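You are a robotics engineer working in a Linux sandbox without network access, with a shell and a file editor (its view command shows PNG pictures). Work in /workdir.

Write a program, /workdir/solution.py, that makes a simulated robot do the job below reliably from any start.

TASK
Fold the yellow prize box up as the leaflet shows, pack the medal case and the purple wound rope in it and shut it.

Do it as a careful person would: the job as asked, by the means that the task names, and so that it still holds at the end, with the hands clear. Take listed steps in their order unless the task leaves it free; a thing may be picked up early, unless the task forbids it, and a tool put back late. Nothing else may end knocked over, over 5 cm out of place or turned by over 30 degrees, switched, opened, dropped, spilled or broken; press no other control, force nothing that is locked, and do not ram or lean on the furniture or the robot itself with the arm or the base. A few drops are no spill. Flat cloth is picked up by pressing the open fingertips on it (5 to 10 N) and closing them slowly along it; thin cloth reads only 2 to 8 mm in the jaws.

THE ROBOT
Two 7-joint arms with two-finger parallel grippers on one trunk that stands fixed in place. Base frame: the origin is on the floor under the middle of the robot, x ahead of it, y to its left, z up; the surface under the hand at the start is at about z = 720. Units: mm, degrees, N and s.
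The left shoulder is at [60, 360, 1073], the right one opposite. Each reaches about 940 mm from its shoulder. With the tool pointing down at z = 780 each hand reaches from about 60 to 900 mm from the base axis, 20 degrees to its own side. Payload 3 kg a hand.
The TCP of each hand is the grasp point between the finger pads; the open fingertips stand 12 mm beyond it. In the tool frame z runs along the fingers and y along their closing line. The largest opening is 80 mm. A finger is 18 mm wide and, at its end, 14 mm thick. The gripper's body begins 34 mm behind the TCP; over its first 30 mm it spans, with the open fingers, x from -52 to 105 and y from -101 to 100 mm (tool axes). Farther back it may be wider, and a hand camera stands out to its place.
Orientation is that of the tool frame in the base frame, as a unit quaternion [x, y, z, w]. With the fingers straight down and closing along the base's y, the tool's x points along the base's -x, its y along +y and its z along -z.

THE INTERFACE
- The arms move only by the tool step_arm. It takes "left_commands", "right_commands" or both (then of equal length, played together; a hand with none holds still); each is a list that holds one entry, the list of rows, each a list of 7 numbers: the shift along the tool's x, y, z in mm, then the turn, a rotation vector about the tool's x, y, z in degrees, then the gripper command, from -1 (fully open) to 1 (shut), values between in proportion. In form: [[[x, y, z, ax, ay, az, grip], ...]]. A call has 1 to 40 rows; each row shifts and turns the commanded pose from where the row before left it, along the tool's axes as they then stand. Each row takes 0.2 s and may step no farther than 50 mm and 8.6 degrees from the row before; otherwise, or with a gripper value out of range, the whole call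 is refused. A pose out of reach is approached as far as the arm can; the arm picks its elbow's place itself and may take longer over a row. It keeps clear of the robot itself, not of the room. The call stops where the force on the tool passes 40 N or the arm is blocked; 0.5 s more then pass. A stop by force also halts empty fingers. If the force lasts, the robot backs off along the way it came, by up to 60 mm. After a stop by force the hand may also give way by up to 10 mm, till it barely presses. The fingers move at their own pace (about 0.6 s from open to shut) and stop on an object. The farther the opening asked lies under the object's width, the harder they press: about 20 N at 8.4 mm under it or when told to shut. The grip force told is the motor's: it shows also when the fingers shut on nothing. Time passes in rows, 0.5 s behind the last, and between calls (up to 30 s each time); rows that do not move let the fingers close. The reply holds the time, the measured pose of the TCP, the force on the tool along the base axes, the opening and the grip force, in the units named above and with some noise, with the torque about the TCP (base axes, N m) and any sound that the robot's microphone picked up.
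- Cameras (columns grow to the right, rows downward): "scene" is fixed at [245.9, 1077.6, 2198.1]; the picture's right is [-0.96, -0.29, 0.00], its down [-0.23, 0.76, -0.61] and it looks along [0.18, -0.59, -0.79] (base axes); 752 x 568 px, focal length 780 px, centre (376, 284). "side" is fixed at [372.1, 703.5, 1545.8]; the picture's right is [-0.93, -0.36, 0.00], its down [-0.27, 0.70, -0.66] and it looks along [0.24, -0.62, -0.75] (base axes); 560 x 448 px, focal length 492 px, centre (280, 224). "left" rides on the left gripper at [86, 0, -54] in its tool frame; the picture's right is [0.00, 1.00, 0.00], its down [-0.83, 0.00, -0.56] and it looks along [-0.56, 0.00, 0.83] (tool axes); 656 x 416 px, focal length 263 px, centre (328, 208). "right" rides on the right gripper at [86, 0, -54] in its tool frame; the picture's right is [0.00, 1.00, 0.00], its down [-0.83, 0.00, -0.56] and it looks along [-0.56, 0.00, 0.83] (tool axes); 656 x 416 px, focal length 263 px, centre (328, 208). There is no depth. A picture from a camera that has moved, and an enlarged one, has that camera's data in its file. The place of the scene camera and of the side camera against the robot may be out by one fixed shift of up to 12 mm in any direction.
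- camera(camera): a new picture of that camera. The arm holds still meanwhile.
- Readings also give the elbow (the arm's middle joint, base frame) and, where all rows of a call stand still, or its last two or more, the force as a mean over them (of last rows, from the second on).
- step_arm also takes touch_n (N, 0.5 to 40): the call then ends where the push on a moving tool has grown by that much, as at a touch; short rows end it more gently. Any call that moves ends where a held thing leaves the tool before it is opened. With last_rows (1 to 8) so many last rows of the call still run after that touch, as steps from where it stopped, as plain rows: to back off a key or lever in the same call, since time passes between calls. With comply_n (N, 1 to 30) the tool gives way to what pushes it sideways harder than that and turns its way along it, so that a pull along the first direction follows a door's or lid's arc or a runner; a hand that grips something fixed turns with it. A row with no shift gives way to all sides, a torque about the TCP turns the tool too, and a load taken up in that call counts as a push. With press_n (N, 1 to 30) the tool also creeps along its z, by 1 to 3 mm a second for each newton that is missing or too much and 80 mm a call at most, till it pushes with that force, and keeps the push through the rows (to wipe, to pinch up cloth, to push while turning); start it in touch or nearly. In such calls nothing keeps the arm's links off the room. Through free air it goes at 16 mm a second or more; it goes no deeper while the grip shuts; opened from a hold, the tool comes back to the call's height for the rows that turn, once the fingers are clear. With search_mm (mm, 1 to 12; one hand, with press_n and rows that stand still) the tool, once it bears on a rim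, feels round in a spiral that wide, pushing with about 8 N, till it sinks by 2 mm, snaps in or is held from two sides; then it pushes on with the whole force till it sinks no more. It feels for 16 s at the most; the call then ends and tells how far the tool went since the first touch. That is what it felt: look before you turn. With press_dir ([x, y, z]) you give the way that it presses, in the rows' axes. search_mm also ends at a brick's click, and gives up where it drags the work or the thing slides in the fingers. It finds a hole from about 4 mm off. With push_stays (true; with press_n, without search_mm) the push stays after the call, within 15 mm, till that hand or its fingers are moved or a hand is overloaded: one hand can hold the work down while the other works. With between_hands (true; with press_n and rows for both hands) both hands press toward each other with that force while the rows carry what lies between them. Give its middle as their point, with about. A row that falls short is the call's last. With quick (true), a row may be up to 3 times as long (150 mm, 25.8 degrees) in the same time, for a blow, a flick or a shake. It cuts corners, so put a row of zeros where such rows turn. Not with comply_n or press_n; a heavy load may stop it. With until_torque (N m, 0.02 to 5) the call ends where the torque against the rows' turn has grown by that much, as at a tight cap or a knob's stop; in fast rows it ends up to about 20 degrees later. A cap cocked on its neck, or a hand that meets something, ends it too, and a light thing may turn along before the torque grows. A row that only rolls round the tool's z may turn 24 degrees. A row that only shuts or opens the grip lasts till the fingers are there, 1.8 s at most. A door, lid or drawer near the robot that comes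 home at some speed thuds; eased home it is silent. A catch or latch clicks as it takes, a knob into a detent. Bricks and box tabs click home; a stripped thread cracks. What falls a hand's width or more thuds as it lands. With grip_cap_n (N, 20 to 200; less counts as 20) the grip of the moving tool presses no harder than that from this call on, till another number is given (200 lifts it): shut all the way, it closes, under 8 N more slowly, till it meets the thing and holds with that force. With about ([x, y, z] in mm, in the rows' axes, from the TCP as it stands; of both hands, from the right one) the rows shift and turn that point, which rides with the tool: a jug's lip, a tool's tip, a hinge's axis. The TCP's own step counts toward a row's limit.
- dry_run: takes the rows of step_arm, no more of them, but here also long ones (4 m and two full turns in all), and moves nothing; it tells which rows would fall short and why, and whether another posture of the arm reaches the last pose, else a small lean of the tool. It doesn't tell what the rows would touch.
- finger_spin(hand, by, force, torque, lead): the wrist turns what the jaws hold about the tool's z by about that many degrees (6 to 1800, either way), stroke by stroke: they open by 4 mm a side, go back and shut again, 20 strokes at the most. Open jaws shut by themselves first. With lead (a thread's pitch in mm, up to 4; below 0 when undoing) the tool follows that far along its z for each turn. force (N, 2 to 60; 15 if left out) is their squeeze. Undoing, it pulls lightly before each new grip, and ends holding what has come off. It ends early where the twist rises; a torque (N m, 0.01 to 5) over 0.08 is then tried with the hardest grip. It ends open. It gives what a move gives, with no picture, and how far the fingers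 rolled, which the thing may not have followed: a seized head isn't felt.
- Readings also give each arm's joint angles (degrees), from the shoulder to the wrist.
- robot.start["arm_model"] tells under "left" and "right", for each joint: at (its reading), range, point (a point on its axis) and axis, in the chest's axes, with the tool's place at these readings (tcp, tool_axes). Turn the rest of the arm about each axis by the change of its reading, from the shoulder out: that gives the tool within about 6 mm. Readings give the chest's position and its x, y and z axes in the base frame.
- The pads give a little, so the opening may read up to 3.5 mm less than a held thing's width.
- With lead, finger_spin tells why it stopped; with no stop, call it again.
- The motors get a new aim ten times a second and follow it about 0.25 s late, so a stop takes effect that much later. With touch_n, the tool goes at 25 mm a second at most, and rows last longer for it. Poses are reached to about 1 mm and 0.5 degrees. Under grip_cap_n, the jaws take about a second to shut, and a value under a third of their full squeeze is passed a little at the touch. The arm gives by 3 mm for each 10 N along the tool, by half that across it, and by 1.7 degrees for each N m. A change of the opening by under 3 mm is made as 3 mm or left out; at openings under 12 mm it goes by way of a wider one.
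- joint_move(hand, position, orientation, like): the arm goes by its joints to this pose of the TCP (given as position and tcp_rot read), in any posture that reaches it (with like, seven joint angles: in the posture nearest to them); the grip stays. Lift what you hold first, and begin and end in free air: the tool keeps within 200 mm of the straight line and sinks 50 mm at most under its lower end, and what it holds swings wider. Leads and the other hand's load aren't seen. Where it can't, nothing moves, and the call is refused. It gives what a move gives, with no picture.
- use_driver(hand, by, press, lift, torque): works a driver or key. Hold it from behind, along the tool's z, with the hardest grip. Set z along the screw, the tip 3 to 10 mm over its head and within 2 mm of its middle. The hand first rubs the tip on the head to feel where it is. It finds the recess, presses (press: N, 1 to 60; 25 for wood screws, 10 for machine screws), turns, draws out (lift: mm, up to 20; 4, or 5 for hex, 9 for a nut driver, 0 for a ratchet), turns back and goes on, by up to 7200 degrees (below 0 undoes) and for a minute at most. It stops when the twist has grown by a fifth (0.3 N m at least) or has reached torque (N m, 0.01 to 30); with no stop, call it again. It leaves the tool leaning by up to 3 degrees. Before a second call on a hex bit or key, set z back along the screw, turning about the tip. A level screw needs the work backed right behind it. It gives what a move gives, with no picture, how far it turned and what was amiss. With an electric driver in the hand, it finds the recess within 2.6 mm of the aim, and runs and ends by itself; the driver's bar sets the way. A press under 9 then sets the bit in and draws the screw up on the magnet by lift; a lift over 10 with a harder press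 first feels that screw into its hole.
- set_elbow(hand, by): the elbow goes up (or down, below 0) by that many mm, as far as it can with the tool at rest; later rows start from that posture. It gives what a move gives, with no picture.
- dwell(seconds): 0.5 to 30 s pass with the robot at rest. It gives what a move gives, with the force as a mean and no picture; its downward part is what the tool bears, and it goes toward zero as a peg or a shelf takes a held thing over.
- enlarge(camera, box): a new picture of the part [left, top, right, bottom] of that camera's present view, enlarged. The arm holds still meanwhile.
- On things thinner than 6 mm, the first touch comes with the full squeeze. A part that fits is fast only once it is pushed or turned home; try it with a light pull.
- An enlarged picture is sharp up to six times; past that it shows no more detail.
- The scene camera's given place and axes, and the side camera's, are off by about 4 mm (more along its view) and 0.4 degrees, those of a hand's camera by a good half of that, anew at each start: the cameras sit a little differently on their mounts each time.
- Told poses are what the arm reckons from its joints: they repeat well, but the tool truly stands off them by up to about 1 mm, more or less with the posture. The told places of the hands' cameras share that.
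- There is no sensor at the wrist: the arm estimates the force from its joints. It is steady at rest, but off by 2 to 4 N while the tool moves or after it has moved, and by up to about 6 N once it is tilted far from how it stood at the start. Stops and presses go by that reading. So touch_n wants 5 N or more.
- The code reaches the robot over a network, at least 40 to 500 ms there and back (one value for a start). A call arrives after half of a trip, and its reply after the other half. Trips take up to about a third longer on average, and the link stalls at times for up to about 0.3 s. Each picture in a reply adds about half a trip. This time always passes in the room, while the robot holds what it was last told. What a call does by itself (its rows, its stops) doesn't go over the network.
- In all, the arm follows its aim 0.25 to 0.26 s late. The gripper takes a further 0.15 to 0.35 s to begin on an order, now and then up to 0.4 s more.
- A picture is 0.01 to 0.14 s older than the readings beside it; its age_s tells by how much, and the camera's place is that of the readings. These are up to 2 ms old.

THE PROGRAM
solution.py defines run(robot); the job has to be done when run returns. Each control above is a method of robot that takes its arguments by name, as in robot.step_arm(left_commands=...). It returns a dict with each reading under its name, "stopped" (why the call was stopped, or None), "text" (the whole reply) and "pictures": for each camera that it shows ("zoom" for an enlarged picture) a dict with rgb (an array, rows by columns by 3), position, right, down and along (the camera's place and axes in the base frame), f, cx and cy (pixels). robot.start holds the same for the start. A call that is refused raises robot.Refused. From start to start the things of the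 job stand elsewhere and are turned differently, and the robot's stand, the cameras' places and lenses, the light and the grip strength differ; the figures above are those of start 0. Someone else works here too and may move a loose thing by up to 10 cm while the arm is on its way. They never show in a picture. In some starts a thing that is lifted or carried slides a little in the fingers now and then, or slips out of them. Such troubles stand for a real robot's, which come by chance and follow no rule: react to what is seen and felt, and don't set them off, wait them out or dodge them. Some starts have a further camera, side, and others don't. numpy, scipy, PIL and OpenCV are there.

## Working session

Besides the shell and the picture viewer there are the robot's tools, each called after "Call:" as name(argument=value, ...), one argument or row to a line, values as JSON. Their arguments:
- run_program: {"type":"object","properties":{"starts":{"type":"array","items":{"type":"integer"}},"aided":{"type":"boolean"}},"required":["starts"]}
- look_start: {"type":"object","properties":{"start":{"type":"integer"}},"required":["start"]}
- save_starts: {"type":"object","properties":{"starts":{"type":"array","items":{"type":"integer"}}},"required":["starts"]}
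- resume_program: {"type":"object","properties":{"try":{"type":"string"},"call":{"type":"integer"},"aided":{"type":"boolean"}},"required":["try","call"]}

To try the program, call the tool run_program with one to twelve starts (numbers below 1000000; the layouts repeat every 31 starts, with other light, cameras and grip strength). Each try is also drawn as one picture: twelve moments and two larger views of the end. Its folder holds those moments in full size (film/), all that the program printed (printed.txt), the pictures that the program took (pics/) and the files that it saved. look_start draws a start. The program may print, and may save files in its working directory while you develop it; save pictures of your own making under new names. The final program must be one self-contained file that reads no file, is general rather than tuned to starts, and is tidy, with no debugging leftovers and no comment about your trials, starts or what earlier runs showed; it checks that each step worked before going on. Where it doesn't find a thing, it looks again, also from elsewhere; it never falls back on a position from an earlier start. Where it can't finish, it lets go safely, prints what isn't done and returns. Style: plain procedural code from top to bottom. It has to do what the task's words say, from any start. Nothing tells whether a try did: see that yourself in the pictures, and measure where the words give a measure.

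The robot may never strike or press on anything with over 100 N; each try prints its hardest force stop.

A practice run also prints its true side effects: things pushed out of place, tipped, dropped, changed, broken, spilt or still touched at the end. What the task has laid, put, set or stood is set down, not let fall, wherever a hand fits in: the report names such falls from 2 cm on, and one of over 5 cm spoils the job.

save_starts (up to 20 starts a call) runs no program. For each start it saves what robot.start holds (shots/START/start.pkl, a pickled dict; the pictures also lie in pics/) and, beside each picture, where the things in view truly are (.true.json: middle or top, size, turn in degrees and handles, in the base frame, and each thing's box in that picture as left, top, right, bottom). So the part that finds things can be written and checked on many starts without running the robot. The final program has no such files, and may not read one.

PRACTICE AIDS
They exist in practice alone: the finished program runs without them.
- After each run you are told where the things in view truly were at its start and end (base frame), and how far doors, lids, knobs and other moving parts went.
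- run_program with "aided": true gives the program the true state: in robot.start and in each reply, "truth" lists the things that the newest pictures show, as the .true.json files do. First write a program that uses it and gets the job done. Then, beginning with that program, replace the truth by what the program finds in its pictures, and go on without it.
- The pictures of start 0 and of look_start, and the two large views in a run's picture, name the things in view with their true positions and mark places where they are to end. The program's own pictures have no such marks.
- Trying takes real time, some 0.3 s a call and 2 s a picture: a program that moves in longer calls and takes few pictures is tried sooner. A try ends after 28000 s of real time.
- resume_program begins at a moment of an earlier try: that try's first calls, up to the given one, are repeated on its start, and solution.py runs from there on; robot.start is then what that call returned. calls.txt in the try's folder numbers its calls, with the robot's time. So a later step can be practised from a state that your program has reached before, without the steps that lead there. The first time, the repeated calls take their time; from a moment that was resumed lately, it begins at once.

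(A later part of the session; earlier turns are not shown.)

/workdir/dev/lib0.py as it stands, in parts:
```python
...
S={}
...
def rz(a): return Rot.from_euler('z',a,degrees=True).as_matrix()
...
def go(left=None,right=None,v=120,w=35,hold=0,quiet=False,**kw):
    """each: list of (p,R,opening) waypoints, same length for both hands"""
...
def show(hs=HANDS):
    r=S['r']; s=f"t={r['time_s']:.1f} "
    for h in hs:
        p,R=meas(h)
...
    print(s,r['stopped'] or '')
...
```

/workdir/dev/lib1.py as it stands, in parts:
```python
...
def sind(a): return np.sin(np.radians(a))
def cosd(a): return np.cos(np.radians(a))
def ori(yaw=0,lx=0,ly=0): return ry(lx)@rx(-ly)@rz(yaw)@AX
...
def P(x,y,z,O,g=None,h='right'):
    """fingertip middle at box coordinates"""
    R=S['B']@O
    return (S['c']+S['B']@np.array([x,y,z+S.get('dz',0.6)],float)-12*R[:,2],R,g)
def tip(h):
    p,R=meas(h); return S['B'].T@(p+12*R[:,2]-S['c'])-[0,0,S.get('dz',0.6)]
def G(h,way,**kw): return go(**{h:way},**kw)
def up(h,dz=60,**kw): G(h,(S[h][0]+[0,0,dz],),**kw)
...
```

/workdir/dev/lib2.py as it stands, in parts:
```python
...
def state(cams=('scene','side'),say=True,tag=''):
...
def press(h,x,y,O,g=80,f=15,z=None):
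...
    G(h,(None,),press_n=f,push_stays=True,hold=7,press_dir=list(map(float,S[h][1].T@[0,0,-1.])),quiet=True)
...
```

```bash
cd /workdir && ls && ls dev && cat m && cat dev/lib0.py dev/lib1.py
```

```text
__pycache__
dev
dump.py
geo.py
handshape.py
m
mk.sh
mo.py
mont.py
p1.py
pics
plan.py
rect.py
runs
shots
solution.py
start0
tfit.py
top.py
e1.py
e10.py
e2.py
e3.py
e4.py
e5.py
e6.py
e7.py
e8.py
e9.py
lib0.py
lib1.py
lib2.py
main.py
model.py
cat dev/lib0.py dev/lib1.py dev/model.py dev/lib2.py dev/main.py "$@" > solution.py; python3 -m py_compile solution.py
import numpy as np, time
from scipy.spatial.transform import Rotation as Rot, Slerp
np.set_printoptions(precision=1,suppress=True,linewidth=200)
HANDS=('left','right')
S={}
def init(robot):
    S['robot']=robot; S['r']=robot.start; S['truth']={}
    for h in HANDS:
        sync(h); S[h+'g']=robot.start[h+'_gripper_width']
        if S[h+'g']<1.5: S[h+'g']=0
        if S[h+'g']>79: S[h+'g']=80
    note(robot.start)
def note(r):
    t=r.get('truth')
    if t:
        if isinstance(t,dict): t=t.get('things',t)
        for x in t: S['truth'][x['name'].replace('yellow prize box ','')]=x
def sync(h):
    S[h]=meas(h)
def meas(h):
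    r=S['r']; return np.array(r[h+'_position'],float),Rot.from_quat(r[h+'_tcp_rot']).as_matrix()
def rz(a): return Rot.from_euler('z',a,degrees=True).as_matrix()
def rx(a): return Rot.from_euler('x',a,degrees=True).as_matrix()
def ry(a): return Rot.from_euler('y',a,degrees=True).as_matrix()
DOWN=np.diag([-1.,1,-1])
def ang(A,B): return np.degrees(Rot.from_matrix(A.T@B).magnitude())
def split(h,R):
    z=R[:,2]; ax=np.cross([0,0,-1.],z); n=np.linalg.norm(ax)
    sw=ax/n*np.arctan2(n,-z[2]) if n>1e-9 else np.zeros(3)
    T=Rot.from_rotvec(-sw).as_matrix()@R@DOWN
    mid=65 if h=='right' else -65
    return np.array([*np.degrees(sw[:2]),(np.degrees(np.arctan2(T[1,0],T[0,0]))-mid+180)%360-180+mid])
def join(v): return Rot.from_rotvec([v[0],v[1],0],degrees=True).as_matrix()@rz(v[2])@DOWN
class Short(Exception): pass
def go(left=None,right=None,v=120,w=35,hold=0,quiet=False,**kw):
    """each: list of (p,R,opening) waypoints, same length for both hands"""
    way={h:x for h,x in (('left',left),('right',right)) if x is not None}
    way={h:(x if isinstance(x,list) else [x]) for h,x in way.items()}
    n=max(len(x) for x in way.values())
    cur={h:(S[h][0],S[h][1],S[h+'g']) for h in way}
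    seq={h:[] for h in way}
    for i in range(n):
        nx={}
        for h,x in way.items():
            t=x[min(i,len(x)-1)]
            nx[h]=tuple(cur[h][k] if (k>=len(t) or t[k] is None) else t[k] for k in range(3))
        vv=min([x[min(i,len(x)-1)][3] for x in way.values() if len(x[min(i,len(x)-1)])>3] or [v])
        m=max(max(np.linalg.norm(nx[h][0]-cur[h][0])/(vv*.2),np.linalg.norm(split(h,cur[h][1])-split(h,nx[h][1]))/(w*.2)) for h in way)
        m=max(1,int(np.ceil(m-1e-6)))
        for h in way:
            a,b=split(h,cur[h][1]),split(h,nx[h][1])
            for k in range(1,m+1):
                seq[h].append((cur[h][0]+(nx[h][0]-cur[h][0])*k/m,join(a+(b-a)*k/m),nx[h][2]))
        cur=nx
    for h in way: seq[h]+= [seq[h][-1]]*hold
    N=len(next(iter(seq.values())))
    for a in range(0,N,40):
        args={}
        for h in way:
            p,R=S[h]; rows=[]
            for q,Q,g in seq[h][a:a+40]:
                rows.append([*map(float,R.T@(q-p)),*map(float,Rot.from_matrix(R.T@Q).as_rotvec(degrees=True)),float(np.clip(1-g/40,-1,1))])
                p,R=q,Q
            S[h]=(p,R);S[h+'g']=g
            args[h+'_commands']=[rows]
        r=S['robot'].step_arm(**args,**kw); S['r']=r; note(r)
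        if not quiet: show(way)
        if r['stopped'] or kw.get('press_n'):
            for h in way: sync(h)
            if r['stopped']: break
    if r['stopped'] and not kw.get('touch_n'):
        print('STOP',r['stopped'][:90]); show(way)
        if not S.get('lax'): raise Short
    for h in way:
        p,R=meas(h)
        if np.linalg.norm(p-S[h][0])>14 or ang(R,S[h][1])>5:
            show(way); print(r['text']); raise Short
    return r
def show(hs=HANDS):
    r=S['r']; s=f"t={r['time_s']:.1f} "
    for h in hs:
        p,R=meas(h)
        s+=f"{h[0].upper()} {tip(h) if 'B' in S else p} e={p-S[h][0]} a={ang(R,S[h][1]):.1f} F={np.array(r[h+'_force'])} w={r[h+'_gripper_width']} q={np.round(r[h+'_joint angles']).astype(int)} | "
    print(s,r['stopped'] or '')
def look(c='scene'):
    r=S['robot'].camera(camera=c); note(r); return r
def boxframe():
    b=S['truth']['yellow prize box']
    c=np.array(b['centre'],float); c[2]=720
    return c,rz(b['yaw'])
def angles(c='scene'):
    S['truth']={k:v for k,v in S['truth'].items() if 'now' not in v}
    r=look(c)
    b=S['truth']['yellow prize box']
    print('  box',b['centre'],b['yaw'],b['tilt'],{k:v['now'] for k,v in sorted(S['truth'].items()) if 'now' in v and abs(v['now'])>0.5})
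def proj(pic,P):
    d=np.asarray(P,float)-pic['position']; z=d@pic['along']
    return np.stack([pic['cx']+pic['f']*(d@pic['right'])/z,pic['cy']+pic['f']*(d@pic['down'])/z],-1)
def zoom(c,P,mm):
    pic=S['robot'].start['pictures'].get(c) if c in('scene','side') else None
    if pic is None: pic=S.setdefault('cam'+c,None) if c in('scene','side') else None
    if pic is None:
        pic=look(c)['pictures'][c]; S['cam'+c]=pic
    u,v=proj(pic,P); s=pic['f']*mm/np.linalg.norm(P-pic['position'])
    H,Wd=pic['rgb'].shape[:2]
    b=[int(max(0,u-s*1.3)),int(max(0,v-s)),int(min(Wd,u+s*1.3)),int(min(H,v+s))]
    try:
        r=S['robot'].enlarge(camera=c,box=b); note(r); return r
    except Exception as e: print('zoom failed',e)
AX=np.array([[0,-1,0],[-1,0,0],[0,0,-1.]])
def sind(a): return np.sin(np.radians(a))
def cosd(a): return np.cos(np.radians(a))
def ori(yaw=0,lx=0,ly=0): return ry(lx)@rx(-ly)@rz(yaw)@AX
def frame():
    S['c'],S['B']=boxframe()
def P(x,y,z,O,g=None,h='right'):
    """fingertip middle at box coordinates"""
    R=S['B']@O
    return (S['c']+S['B']@np.array([x,y,z+S.get('dz',0.6)],float)-12*R[:,2],R,g)
def tip(h):
    p,R=meas(h); return S['B'].T@(p+12*R[:,2]-S['c'])-[0,0,S.get('dz',0.6)]
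def G(h,way,**kw): return go(**{h:way},**kw)
def up(h,dz=60,**kw): G(h,(S[h][0]+[0,0,dz],),**kw)
def hold_down(h,x,y,O,g=80,f=15,z=90):
    G(h,[P(x,y,z,O,g),P(x,y,14,O,g)],quiet=True)
    G(h,P(x,y,-5,O,g),touch_n=6,quiet=True)
    G(h,(None,),press_n=f,push_stays=True,hold=6,press_dir=list(map(float,S[h][1].T@[0,0,-1.])))
def ang_all(cams=('scene','side')):
    S['truth']={k:v for k,v in S['truth'].items() if 'now' not in v}
    for c in cams: look(c)
    b=S['truth']['yellow prize box']
    print('  box',b['centre'],b['yaw'],b['tilt'],{''.join(w[0] for w in k.split())+('2' if k=='left lid wing' or k=='right lid wing' else ''):v['now'] for k,v in sorted(S['truth'].items()) if 'now' in v and abs(v['now'])>0.5})
def slide_to(h,x,y,yaw):
    frame(); O=ori(0)
    hold_down(h,0,20,O,f=8)
    a=S['truth']['yellow prize box']['yaw']; c=S['c']; p,R=S[h]
    da=(yaw-a+180)%360-180
    way=[(c+(np.array([x,y,720])-c)*t+rz(da*t)@(p-c),rz(da*t)@R) for t in np.linspace(0,1,5)[1:]]
    G(h,way,v=60,w=20,press_n=8)
    up(h,80)
def lift(h,hinge,u,L,O,top=50,pre=1.5,z=70):
    hinge=np.array(hinge,float);u=np.array(u,float)
    at=lambda r,zz:P(*(hinge+u*r),zz,O,0)
    G(h,[at(L+24,z),at(L+24,10)],quiet=True)
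    G(h,at(L+24,-5),touch_n=5,quiet=True)
    z0=tip(h)[2]+0.1
    G(h,at(L+24,z0),quiet=True)
    G(h,at(L+8,z0),touch_n=5,v=10,quiet=True)
    r0=(tip(h)[:2]-hinge)@u; print('edge',r0-L,z0)
    G(h,[at(r0-L+(L-pre)*cosd(a),z0+(L-pre)*sind(a)) for a in (0,3,6,10,15,20,25,30,35,40,45,50,55,60) if a<=top],v=30,hold=10)
    G(h,at(L+24,L*sind(top)),quiet=True)
def fold(h,hinge,u,L,O,a0,a1,hold=25,back=70):
    hinge=np.array(hinge,float);u=np.array(u,float)
    at=lambda r,zz:P(*(hinge+u*r),zz,O,0)
    def arc(a):
        if a<=90: return at((L-1)*cosd(a)+1.4*sind(a)+14.3,max(1.5,1.4+L*sind(a)-10))
        return at((L-10)*cosd(a)+1.4*sind(a)+14.3,1.4+(L-10)*sind(a)-1.4*cosd(a))
    G(h,[at(L+24,max(1.5,1.4+L*sind(a0)-10))]+[arc(a) for a in np.arange(a0,a1+1,5)],v=60,hold=hold)
    ang_all(('scene',))
    G(h,[arc(a) for a in np.arange(a1,back-1,-5)]+[at(L+10,L)],v=80,quiet=True)
```

```bash
cd /workdir && cat dev/model.py dev/lib2.py dev/main.py plan.py mo.py
```

```text
def _panels():
    P={'base':(None,(0,0),(0,1),[(-103.2,-55.5),(103.2,-55.5),(103.2,55.5),(-103.2,55.5)]),
       'front':('base',(0,-55.5),(0,-1),[(-100,-55.5),(-100,-122.3),(100,-122.3),(100,-55.5)]),
       'back':('base',(0,55.5),(0,1),[(-100,55.5),(100,55.5),(100,122.5),(-100,122.5)]),
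       'lid':('back',(0,122.5),(0,1),[(-92,122.5),(92,122.5),(92,230.2),(-92,230.2)]),
       'tuck':('lid',(0,230.2),(0,1),[(-86.5,230.2),(86.5,230.2),(86.5,271),(81,285),(66.5,291),(-66.5,291),(-81,285),(-86.5,271)])}
    for s,n in((1,'R'),(-1,'L')):
        m=lambda pts,t=1:[(s*x,t*y) for x,y in pts]
        ear=[(100,59),(145,59),(150,64),(150,106),(126,119),(100,120)]
        P['fear'+n]=('front',(s*100,0),(s,0),m(ear,-1))
        P['bear'+n]=('back',(s*100,0),(s,0),m(ear))
        P['outer'+n]=('base',(s*103.2,0),(s,0),m([(103.2,-55.5),(113,-57),(170.3,-57),(170.3,57),(113,57),(103.2,55.5)]))
        P['top'+n]=('outer'+n,(s*170.3,0),(s,0),m([(170.3,-53),(177.1,-53),(177.1,53),(170.3,53)]))
        P['inner'+n]=('top'+n,(s*177.1,0),(s,0),m([(177.1,-53),(240.5,-50),(240.5,50),(177.1,53)]))
        P['wing'+n]=('lid',(s*92,0),(s,0),m([(92,125),(100,125.5),(110,128.5),(126,139),(140,155),(149,170),(149,203),(92,222)]))
    return P
PANELS=_panels()
TN={'front wall':'front','back wall':'back','lid':'lid','tuck flap':'tuck'}
for _s,_n in(('right','R'),('left','L')):
    for _a,_b in(('front ear','fear'),('back ear','bear'),('outer wall','outer'),('wall top','top'),('inner wall','inner'),('lid wing','wing')): TN[_s+' '+_a]=_b+_n
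def place(name,A):
    """rotation and shift that take a panel's flat points to the folded ones (box frame)"""
    par,h,u,_=PANELS[name]
    if par is None: return np.eye(3),np.zeros(3)
    R0,t0=place(par,A)
    h=np.array([*h,1.4]); R=Rot.from_rotvec(np.radians(A.get(name,0))*np.array([u[1],-u[0],0.])).as_matrix()
    return R0@R,R0@(h-R@h)+t0
def on(name,A,x,y,z=1.4):
    R,t=place(name,A); return R@np.array([x,y,z],float)+t
CEN={'front':(0,-88.7),'back':(0,89.2),'lid':(0,176.5),'tuck':(0,260.2),'base':(0,0)}
for _s,_n in((1,'R'),(-1,'L')):
    CEN.update({'fear'+_n:(_s*124.6,-87.6),'bear'+_n:(_s*124.6,87.7),'outer'+_n:(_s*137,0),'top'+_n:(_s*173.8,0),'inner'+_n:(_s*210.1,0),'wing'+_n:(_s*116.8,176.4)})
def state(cams=('scene','side'),say=True,tag=''):
    old=S.get('A',{}); S['truth']={}
    for c in cams: look(c)
    T=S['truth']; new={TN[k]:v['now'] for k,v in T.items() if k in TN}
    A=S['A']={**old,**new}
    src=[];dst=[]
    if 'yellow prize box' in T: src.append([0,0]);dst.append(T['yellow prize box']['centre'][:2])
    for k,v in T.items():
        if k in TN:
            n=TN[k]; q=n; ok=True
            while q!='base': ok&=q in new; q=PANELS[q][0]
            if ok or all(abs(a)<1 for a in A.values()): src.append(on(n,A,*CEN[n])[:2]);dst.append(v['centre'][:2])
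    src=np.array(src,float);dst=np.array(dst,float)
    if len(src)>=4:
        a=src-src.mean(0);b=dst-dst.mean(0)
        yaw=np.degrees(np.arctan2((a[:,0]*b[:,1]-a[:,1]*b[:,0]).sum(),(a*b).sum()))
        S['B']=rz(yaw); S['c']=np.array([*(dst.mean(0)-S['B'][:2,:2]@src.mean(0)),720]); S['yaw']=yaw
    else: print('few',len(src))
    b=T.get('yellow prize box',{})
    if say: print(f" [{tag}] t={S['r']['time_s']:.0f} box",S['c'][:2],f"{S['yaw']:.1f} tilt",b.get('tilt'),' '.join(f"{k}{'' if k in new else '?'}={v:.0f}" for k,v in sorted(A.items()) if abs(v)>0.5))
    return A
def drag_to(x,y,yaw,f=5):
    OL,OR=ori(0,-15),ori(0,15)
    for it in range(4):
        state(say=False)
        d=np.array([x,y])-S['c'][:2]; da=(yaw-S['yaw']+180)%360-180
        if np.hypot(*d)<8 and abs(da)<2: break
        z=80 if it==0 else 25
        go(left=[P(-140,0,z,OL,0),P(-140,0,25,OL,0),P(-140,0,10,OL,0)+(30,)],right=[P(140,0,z,OR,0),P(140,0,25,OR,0),P(140,0,10,OR,0)],quiet=True)
        go(left=(None,),right=(None,),press_n=f,hold=8,quiet=True)
        c=S['c'].copy(); d=d*1.15; da*=1.15
        way={h:[(c+np.array([*d,0])*t+rz(da*t)@(S[h][0]-c),rz(da*t)@S[h][1]) for t in np.linspace(0,1,5)[1:]] for h in HANDS}
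        go(**way,v=35,w=15,press_n=f,quiet=True)
        go(**{h:(S[h][0]+[0,0,25],) for h in HANDS},quiet=True)
def press(h,x,y,O,g=80,f=15,z=None):
    G(h,([P(x,y,z,O,g)] if z else [])+[P(x,y,22,O,g),P(x,y,7,O,g)+(30,)],quiet=True)
    G(h,(None,),press_n=f,push_stays=True,hold=7,press_dir=list(map(float,S[h][1].T@[0,0,-1.])),quiet=True)
def peel(h,hinge,u,L,O,top=40,f=8,z=40):
    hinge=np.array(hinge,float);u=np.array(u,float)
    at=lambda r,zz:P(*(hinge+u*(r+14.3)),zz,O,0)
    G(h,[at(L+6,z),at(L+6,20),at(L+6,6)+(30,)],quiet=True)
    G(h,at(L+6,-6),touch_n=5,quiet=True)
    z0=tip(h)[2]+0.3
    G(h,[at(L+6,z0),at(L+1,z0)],v=15,quiet=True)
    pd=list(map(float,S[h][1].T@S['B']@[*-u,0]))
    G(h,(None,),hold=6,press_n=f,press_dir=pd)
    r0=(tip(h)[:2]-hinge)@u-14.3
    way=[at(r0+L*(cosd(a)-1),z0+L*sind(a)) for a in (2,4,7,10,15,20,25,30,35,40,45,50,55,60) if a<=top]
    G(h,way,v=30,press_n=f,press_dir=pd)
    state(tag='lifted')
    G(h,(None,),hold=8,quiet=True)
    G(h,at(L+10,z0+L*sind(top)-3),quiet=True)
def held(name,A,pt,O,g):
    R,t=place(name,A); return P(*(R@np.array(pt,float)+t),R@O,g)
def lean(O,u,a): return Rot.from_rotvec(np.radians(a)*np.array([-u[1],u[0],0.])).as_matrix()@O
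def padpeel(h,hinge,u,L,O,top=40,f=8,z=40,g=80,t=3):
    """the far finger's pad lifts the flap's edge"""
    hinge=np.array(hinge,float);u=np.array(u,float); O=lean(O,u,t)
    at=lambda r,zz:P(*(hinge+u*(r-g/2)),zz+g/2*sind(t),O,g)
    G(h,[at(L+5,z),at(L+5,20),at(L+5,7)+(30,)],quiet=True)
    G(h,at(L+5,-4),touch_n=5,quiet=True)
    z0=tip(h)[2]-g/2*sind(t)+0.2
    G(h,[at(L+5,z0),at(L+1,z0)],v=15,quiet=True)
    pd=list(map(float,S[h][1].T@S['B']@[*-u,0]))
    G(h,(None,),hold=6,press_n=f,press_dir=pd)
    r0=(tip(h)[:2]-hinge)@u+g/2
    print('edge at',r0-L,'z0',z0)
    way=[at(r0+L*(cosd(a)-1),z0+L*sind(a)) for a in (2,4,7,10,15,20,25,30,35,40,45,50,55,60,65,70) if a<=top]
    G(h,way,v=30,press_n=f,press_dir=pd)
    state(tag='lifted')
    G(h,(None,),hold=5,quiet=True)
    G(h,at(L+6,z0+L*sind(top)-3),quiet=True,v=60)
def run(robot):
    init(robot)
    try: job(robot)
    except Short:
        state(tag='FAILED')
import numpy as np,pickle,cv2
from scipy.spatial.transform import Rotation as Rot
from scipy.optimize import least_squares
exec(open('dev/lib0.py').read());exec(open('dev/lib1.py').read());exec(open('dev/model.py').read())
def samples(poly,s=3.):
    poly=np.array(poly,float);lo,hi=poly.min(0),poly.max(0)
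    g=np.array([(x,y) for x in np.arange(lo[0],hi[0],s*2) for y in np.arange(lo[1],hi[1],s*2)])
    g=[p for p in g if cv2.pointPolygonTest(poly.astype('f4'),(float(p[0]),float(p[1])),False)>0]
    for a,b in zip(poly,np.roll(poly,-1,0)):
        n=int(np.linalg.norm(b-a)/s)+1; g+=[a+(b-a)*i/n for i in range(n)]
    return np.c_[np.array(g),np.full(len(g),1.4)]
SAM={n:samples(p[3]) for n,p in PANELS.items()}
def cloud(A,names=None):
    out=[];lab=[]
    for n in names or PANELS:
        R,t=place(n,A); out.append(SAM[n]@R.T+t); lab+=[n]*len(SAM[n])
    return np.vstack(out),np.array(lab)
from scipy.spatial import ConvexHull
def box(xs,ys,zs): return np.array([(x,y,z) for x in xs for y in ys for z in zs],float)
def cyl(r,z0,z1): return np.array([(r*cosd(a),r*sind(a),z) for a in range(0,360,30) for z in(z0,z1)])
_c={}
def parts(g):
    if g in _c: return _c[g]
    Pp={}
    for s,n in((1,'+'),(-1,'-')):
        y=lambda *v:[s*(g/2+a) for a in v]
        Pp['pad'+n]=np.vstack([box((-9,9),y(0,14.5),(-5,9)),box((-6,6),y(0,14.5),(12,))])
        Pp['fing'+n]=np.vstack([box((-9,9),y(8,15),(-5,)),box((-10.5,10.5),y(18,26),(-22,))])
        Pp['carr'+n]=box((-10.5,10.5),y(9,26),(-22,-36))
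    Pp['body']=np.vstack([box((-17,17),(-92,92),(-34,)),box((-21,21),(-102,102),(-44,)),box((-24,24),(-102,102),(-65,)),box((-29,29),(-96,96),(-100,)),box((-29,29),(-85,85),(-111,))])
    Pp['block']=box((-53,-30),(-17,17),(-45,-82))
    Pp['cam']=np.array([(x,y,z) for x,z in((96,-46),(111,-68),(91,-82),(76,-60)) for y in(-21,21)],float)
    Pp['brack']=np.array([(x,y,z) for x,z in((84,-68),(91,-82),(28,-95),(28,-86)) for y in(-12,12)],float)
    Pp['link7']=cyl(45,-111,-165)
    Pp['pilot']=box((-38,38),(-92,92),(-115,-150))
    Pp['link6']=cyl(50,-165,-270)
    _c[g]={k:(v,ConvexHull(v).equations) for k,v in Pp.items()}
    return _c[g]
def clear(tp,O,g,pts,lab=None,skip=(),table=True,detail=False):
    """tp: fingertip middle, O: tool axes, both in the box frame"""
    q=(pts-(np.array(tp)-12*O[:,2]))@O; res={}
    near=np.linalg.norm(q-[0,0,-110],axis=1)<230
    q=q[near]
    for k,(v,e) in parts(g).items():
        d=(q@e[:,:3].T+e[:,3]).max(1)-1.4 if len(q) else np.array([99.])
        i=d.argmin(); best=(d[i],lab[near][i] if lab is not None and len(q) else '')
        if k.rstrip('+-') in skip or k in skip: best=(99,'')
        z=((v-[0,0,12])@O[2]+tp[2]).min()-3
        if table and z<best[0] and not k.startswith('pad'): best=(z,'table')
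        res[k]=best
    if detail: return res
    k=min(res,key=lambda k:res[k][0]); return res[k][0],k,res[k][1]
def handpts(tp,O,g):
    out=[]
    for k,(v,e) in parts(g).items():
        H=ConvexHull(v)
        for s in H.simplices:
            for w in [(a,b,6-a-b) for a in range(7) for b in range(7-a)]: out.append(np.array(w)/6@v[s])
    return (np.array(out)-[0,0,12])@O.T+tp
AM=pickle.load(open('shots/18/start.pkl','rb'))['arm_model']
def fk(h,q):
    m=AM[h];R=np.eye(3);t=np.zeros(3);pts=[]
    for i in range(7):
        p=np.array(m['point'][i]);pts.append(R@p+t+[0,0,1073])
        Q=Rot.from_rotvec(np.array(m['axis'][i])*np.radians(q[i]-m['at'][i])).as_matrix()
        t=R@(p-Q@p)+t;R=R@Q
    return R@m['tcp']+t+[0,0,1073],R@np.array(m['tool_axes']).T,np.array(pts)
def ik(h,p,R,q0=None):
    rg=np.array(AM[h]['range']);q0=np.array([10,20,10,125,0,45,-40.]) if q0 is None else np.array(q0,float)
    def f(q):
        a,B,_=fk(h,q); return np.r_[a-p,Rot.from_matrix(B@R.T).as_rotvec(degrees=True)*3,(q-q0)*.01]
    s=least_squares(f,np.clip(q0,rg[:,0]+5,rg[:,1]-5),bounds=(rg[:,0]+3,rg[:,1]-3),max_nfev=60)
    return s.x,np.linalg.norm(s.fun[:6])
def world(tp,O,c=(480,0),yaw=-90):
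    B=rz(yaw);R=B@O; return np.array([*c,720.])+B@tp-12*R[:,2],R
import sys,glob,os
from PIL import Image,ImageDraw
# usage: mo.py run pattern cols width [from to]
run=sys.argv[1]
if run=='last': run=sorted(glob.glob('runs/*'))[-1]
elif not os.path.isdir(run): run=glob.glob(f'runs/{run}*')[0]
fs=sorted(f for p in sys.argv[2].split(',') for f in glob.glob(f'{run}/pics/*{p}*.png') if not os.path.basename(f).startswith('000'))
if len(sys.argv)>5: fs=fs[int(sys.argv[5]):int(sys.argv[6]) if len(sys.argv)>6 else None]
cols=int(sys.argv[3]);w=int(sys.argv[4])
ims=[Image.open(f).convert('RGB') for f in fs]
ims=[i.resize((w,int(w*i.size[1]/i.size[0])),Image.LANCZOS) for i in ims]
h=max(i.size[1] for i in ims)
W=Image.new('RGB',(w*min(cols,len(ims)),h*((len(ims)+cols-1)//cols)))
for k,i in enumerate(ims):
    ImageDraw.Draw(i).text((3,3),os.path.basename(fs[k])[:-4],fill=(255,0,0),font_size=16)
    W.paste(i,(w*(k%cols),h*(k//cols)))
W.save('pics/mo.png');print(run,len(fs))
```

View /workdir/start0/pics/000_scene.png

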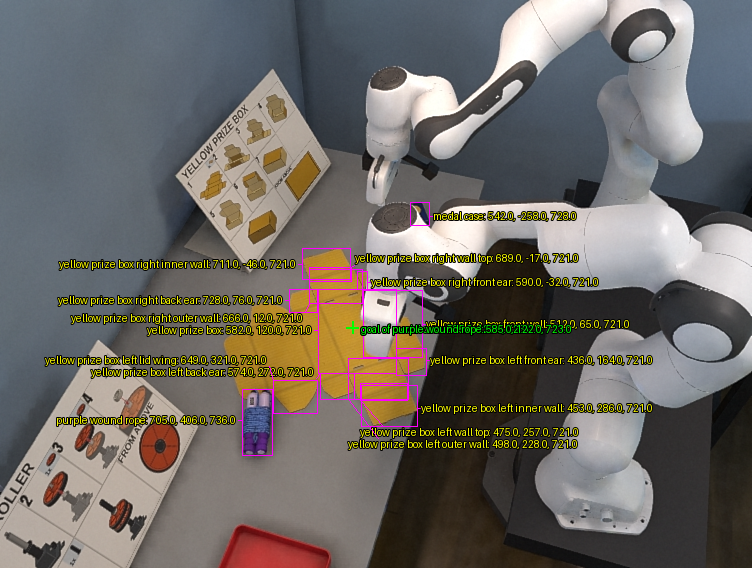

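View /workdir/pics/leaf.png

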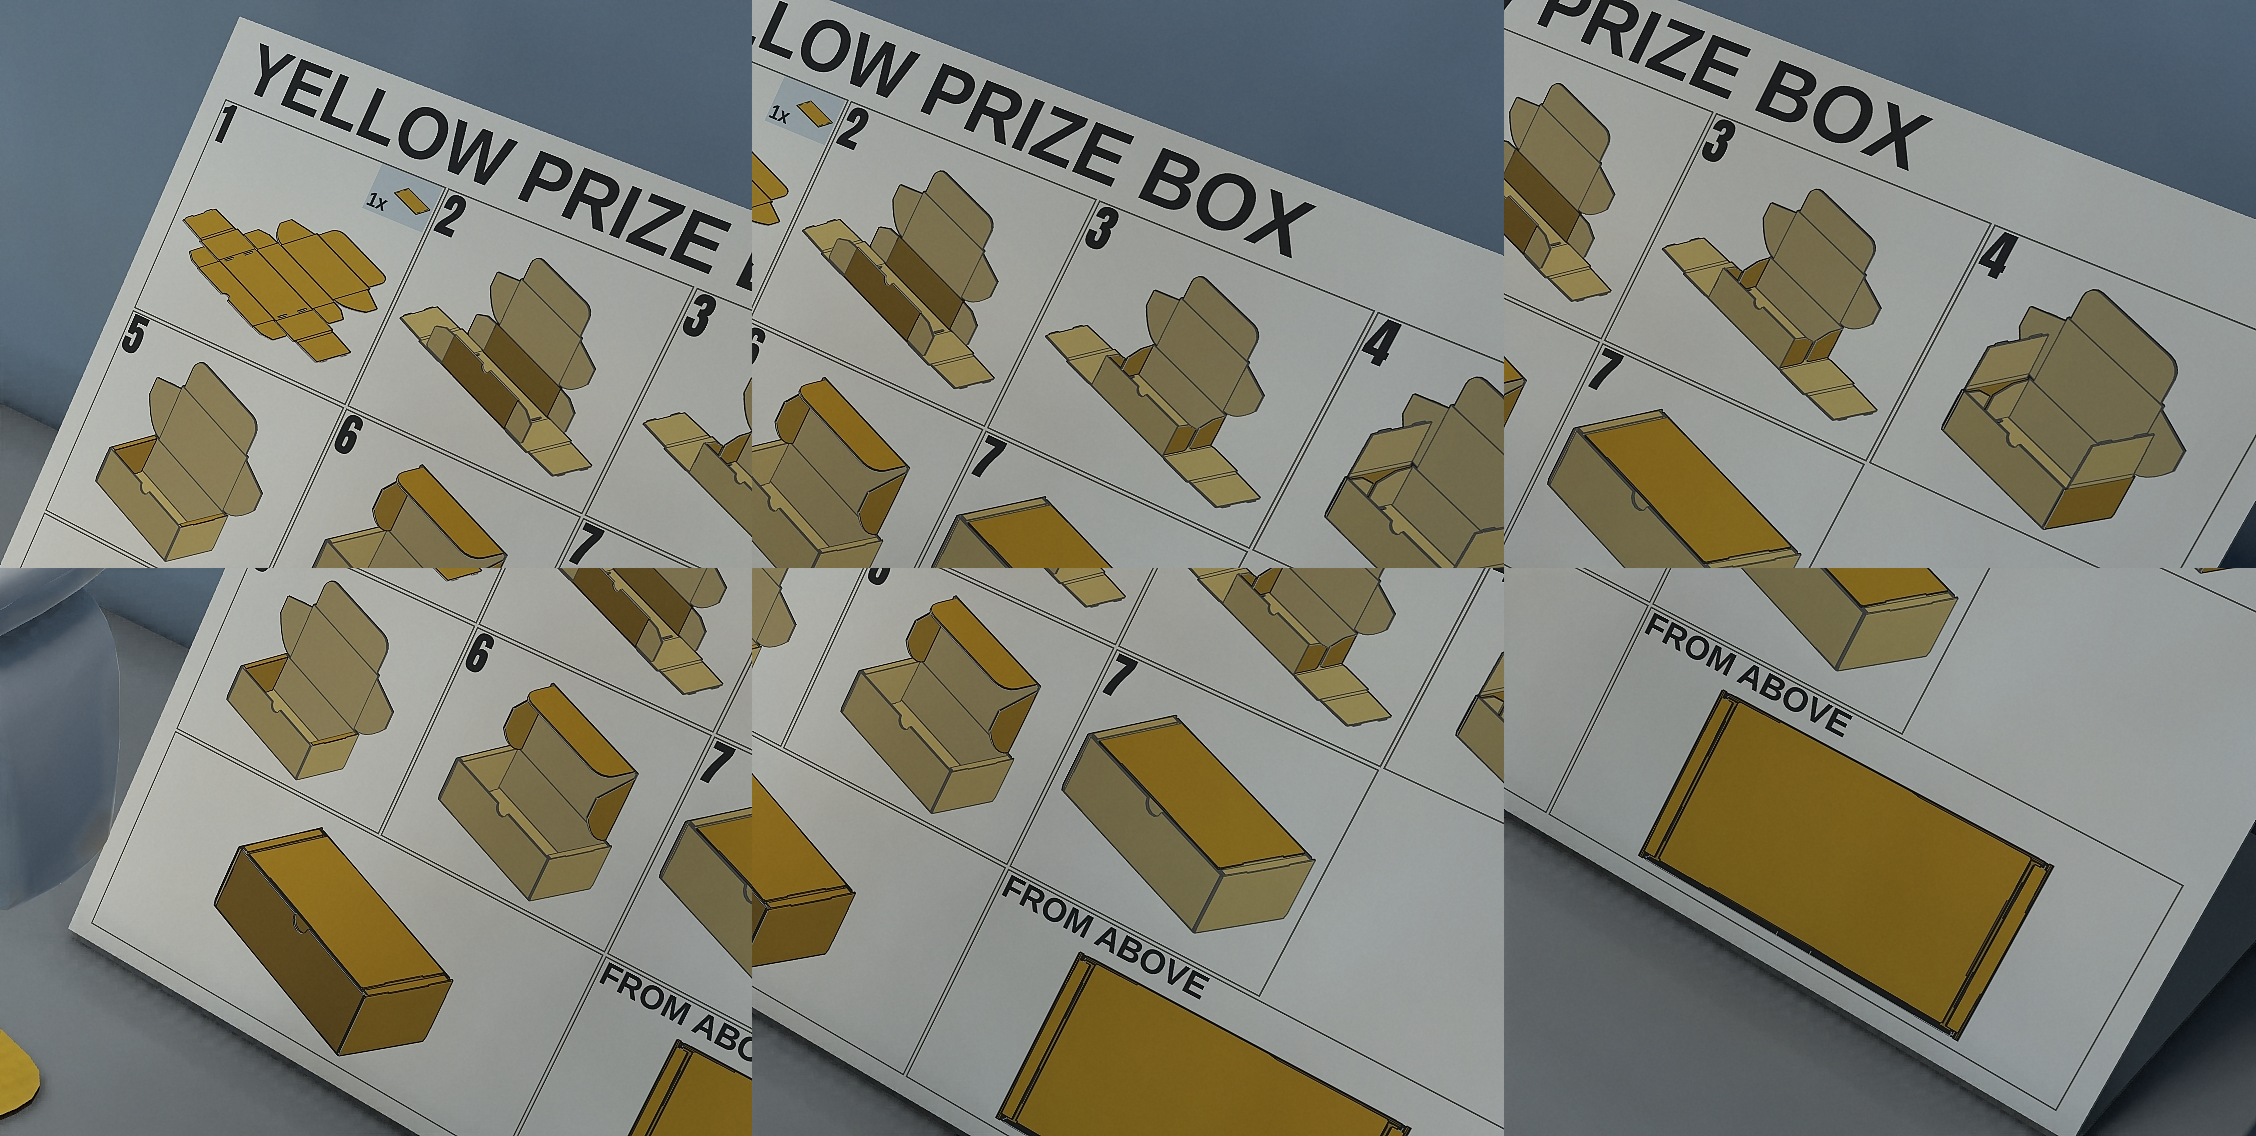

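```bash
cd /workdir && cat >> dev/lib2.py <<'EOF'
def spin(O,a): return rz(a)@O
def flapway(hinge,u,L,Of,angs,over=15,dr=0,dz=0):
    """fingertip poses that follow a flap; Of(a) gives the tool's axes at each angle"""
    hinge=np.array(hinge,float);u=np.array(u,float);u3=np.array([*u,0]);way=[]
    tipv=np.array([(x,y,z) for y in(-14.3,14.3) for x,z in((-9,-3),(9,-3),(-6,0),(6,0))])
    for a in angs:
        O=Of(a); V=tipv@O.T
        if a<=90:
            ov=np.interp(a,[50,85],[1,over])
            E=u3*(L*cosd(a)+1.4*sind(a))+[0,0,1.4+L*sind(a)-ov]
            t=E-u3*(V@u3).min()
        else:
            n=u3*sind(a)-np.array([0,0,cosd(a)]); d=u3*cosd(a)+[0,0,sind(a)]
            k=V@n; w=np.exp(-(k-k.min())/1.5); v=w@V/w.sum(); v=v+n*(k.min()-v@n)
            E=d*(L-over)+1.4*n+[0,0,1.4]
            t=E-u3*(v@u3)-[0,0,v[2]]
        f=np.interp(a,[50,90],[1,0])
        way.append(P(*(hinge+t[:2]+u*dr*f),t[2]+dz*f,O,0))
    return way
def flap(h,hinge,u,L,Of,final=160,f=8,z=60,wait=25,top=50,dbg=True):
    hinge=np.array(hinge,float);u=np.array(u,float);O=Of(0)
    at=lambda r,zz:P(*(hinge+u*(r+14.3)),zz,O,0)
    G(h,[at(L+6,z),at(L+6,20),at(L+6,6)+(30,)],quiet=True)
    G(h,at(L+6,-6),touch_n=5,quiet=True)
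    z0=tip(h)[2]+0.3
    G(h,[at(L+6,z0),at(L+1,z0)],v=15,quiet=True)
    pd=list(map(float,S[h][1].T@S['B']@[*-u,0]))
    G(h,(None,),hold=6,press_n=f,press_dir=pd,quiet=True)
    r0=(tip(h)[:2]-hinge)@u-14.3
    print('edge',round(r0-L,1),'z0',round(z0,1))
    way=[at(r0+L*(cosd(a)-1),z0+L*sind(a)) for a in (2,4,7,10,15,20,25,30,35,40,45,50,55,60) if a<=top]
    G(h,way,v=30,press_n=f,press_dir=pd,quiet=not dbg)
    if dbg: state(tag='lifted')
    for a0,a1 in (((top+10,90),(95,125),(130,final)) if dbg else ((top+10,final),)):
        G(h,flapway(hinge,u,L,Of,np.arange(a0,a1+1,5),dr=r0-L),v=50,hold=2,quiet=not dbg)
        if dbg: state(tag=a1)
    G(h,(None,),hold=wait,quiet=True)
    G(h,flapway(hinge,u,L,Of,np.arange(final,84,-5)),v=50,quiet=True)
    G(h,(S[h][0]+S['B']@[*(u*10),0],),quiet=True)
    up(h,40,quiet=True)
EOF
cat > dev/e11.py <<'EOF'
def job(robot):
    state()
    OL=ori(-180,0,25)
    go(left=[P(-140,30,120,ori(-60),80),P(-40,45,90,OL,80)],right=[P(140,-60,120,ori(45),0),P(35,-145,80,ori(90),0)],quiet=True)
    press('left',-10,45,OL,80,18)
    show()
    Of=lambda a: ori(np.interp(a,[60,100],[90,0]),0,-np.interp(a,[90,130],[0,22]))
    flap('right',(35,-55.5),(0,-1),66.8,Of)
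    state(tag='done')
EOF
./m dev/e11.py; cat runs/014_start18/calls.txt | head -12
```

```text
1 0.2 s camera
2 0.4 s camera
3 4.8 s step_arm
4 7.4 s step_arm
5 10.4 s step_arm
6 11.5 s step_arm
7 11.7 s camera
8 11.9 s camera
9 12.2 s camera
10 12.5 s camera
11 13.9 s step_arm
12 15.7 s step_arm
```

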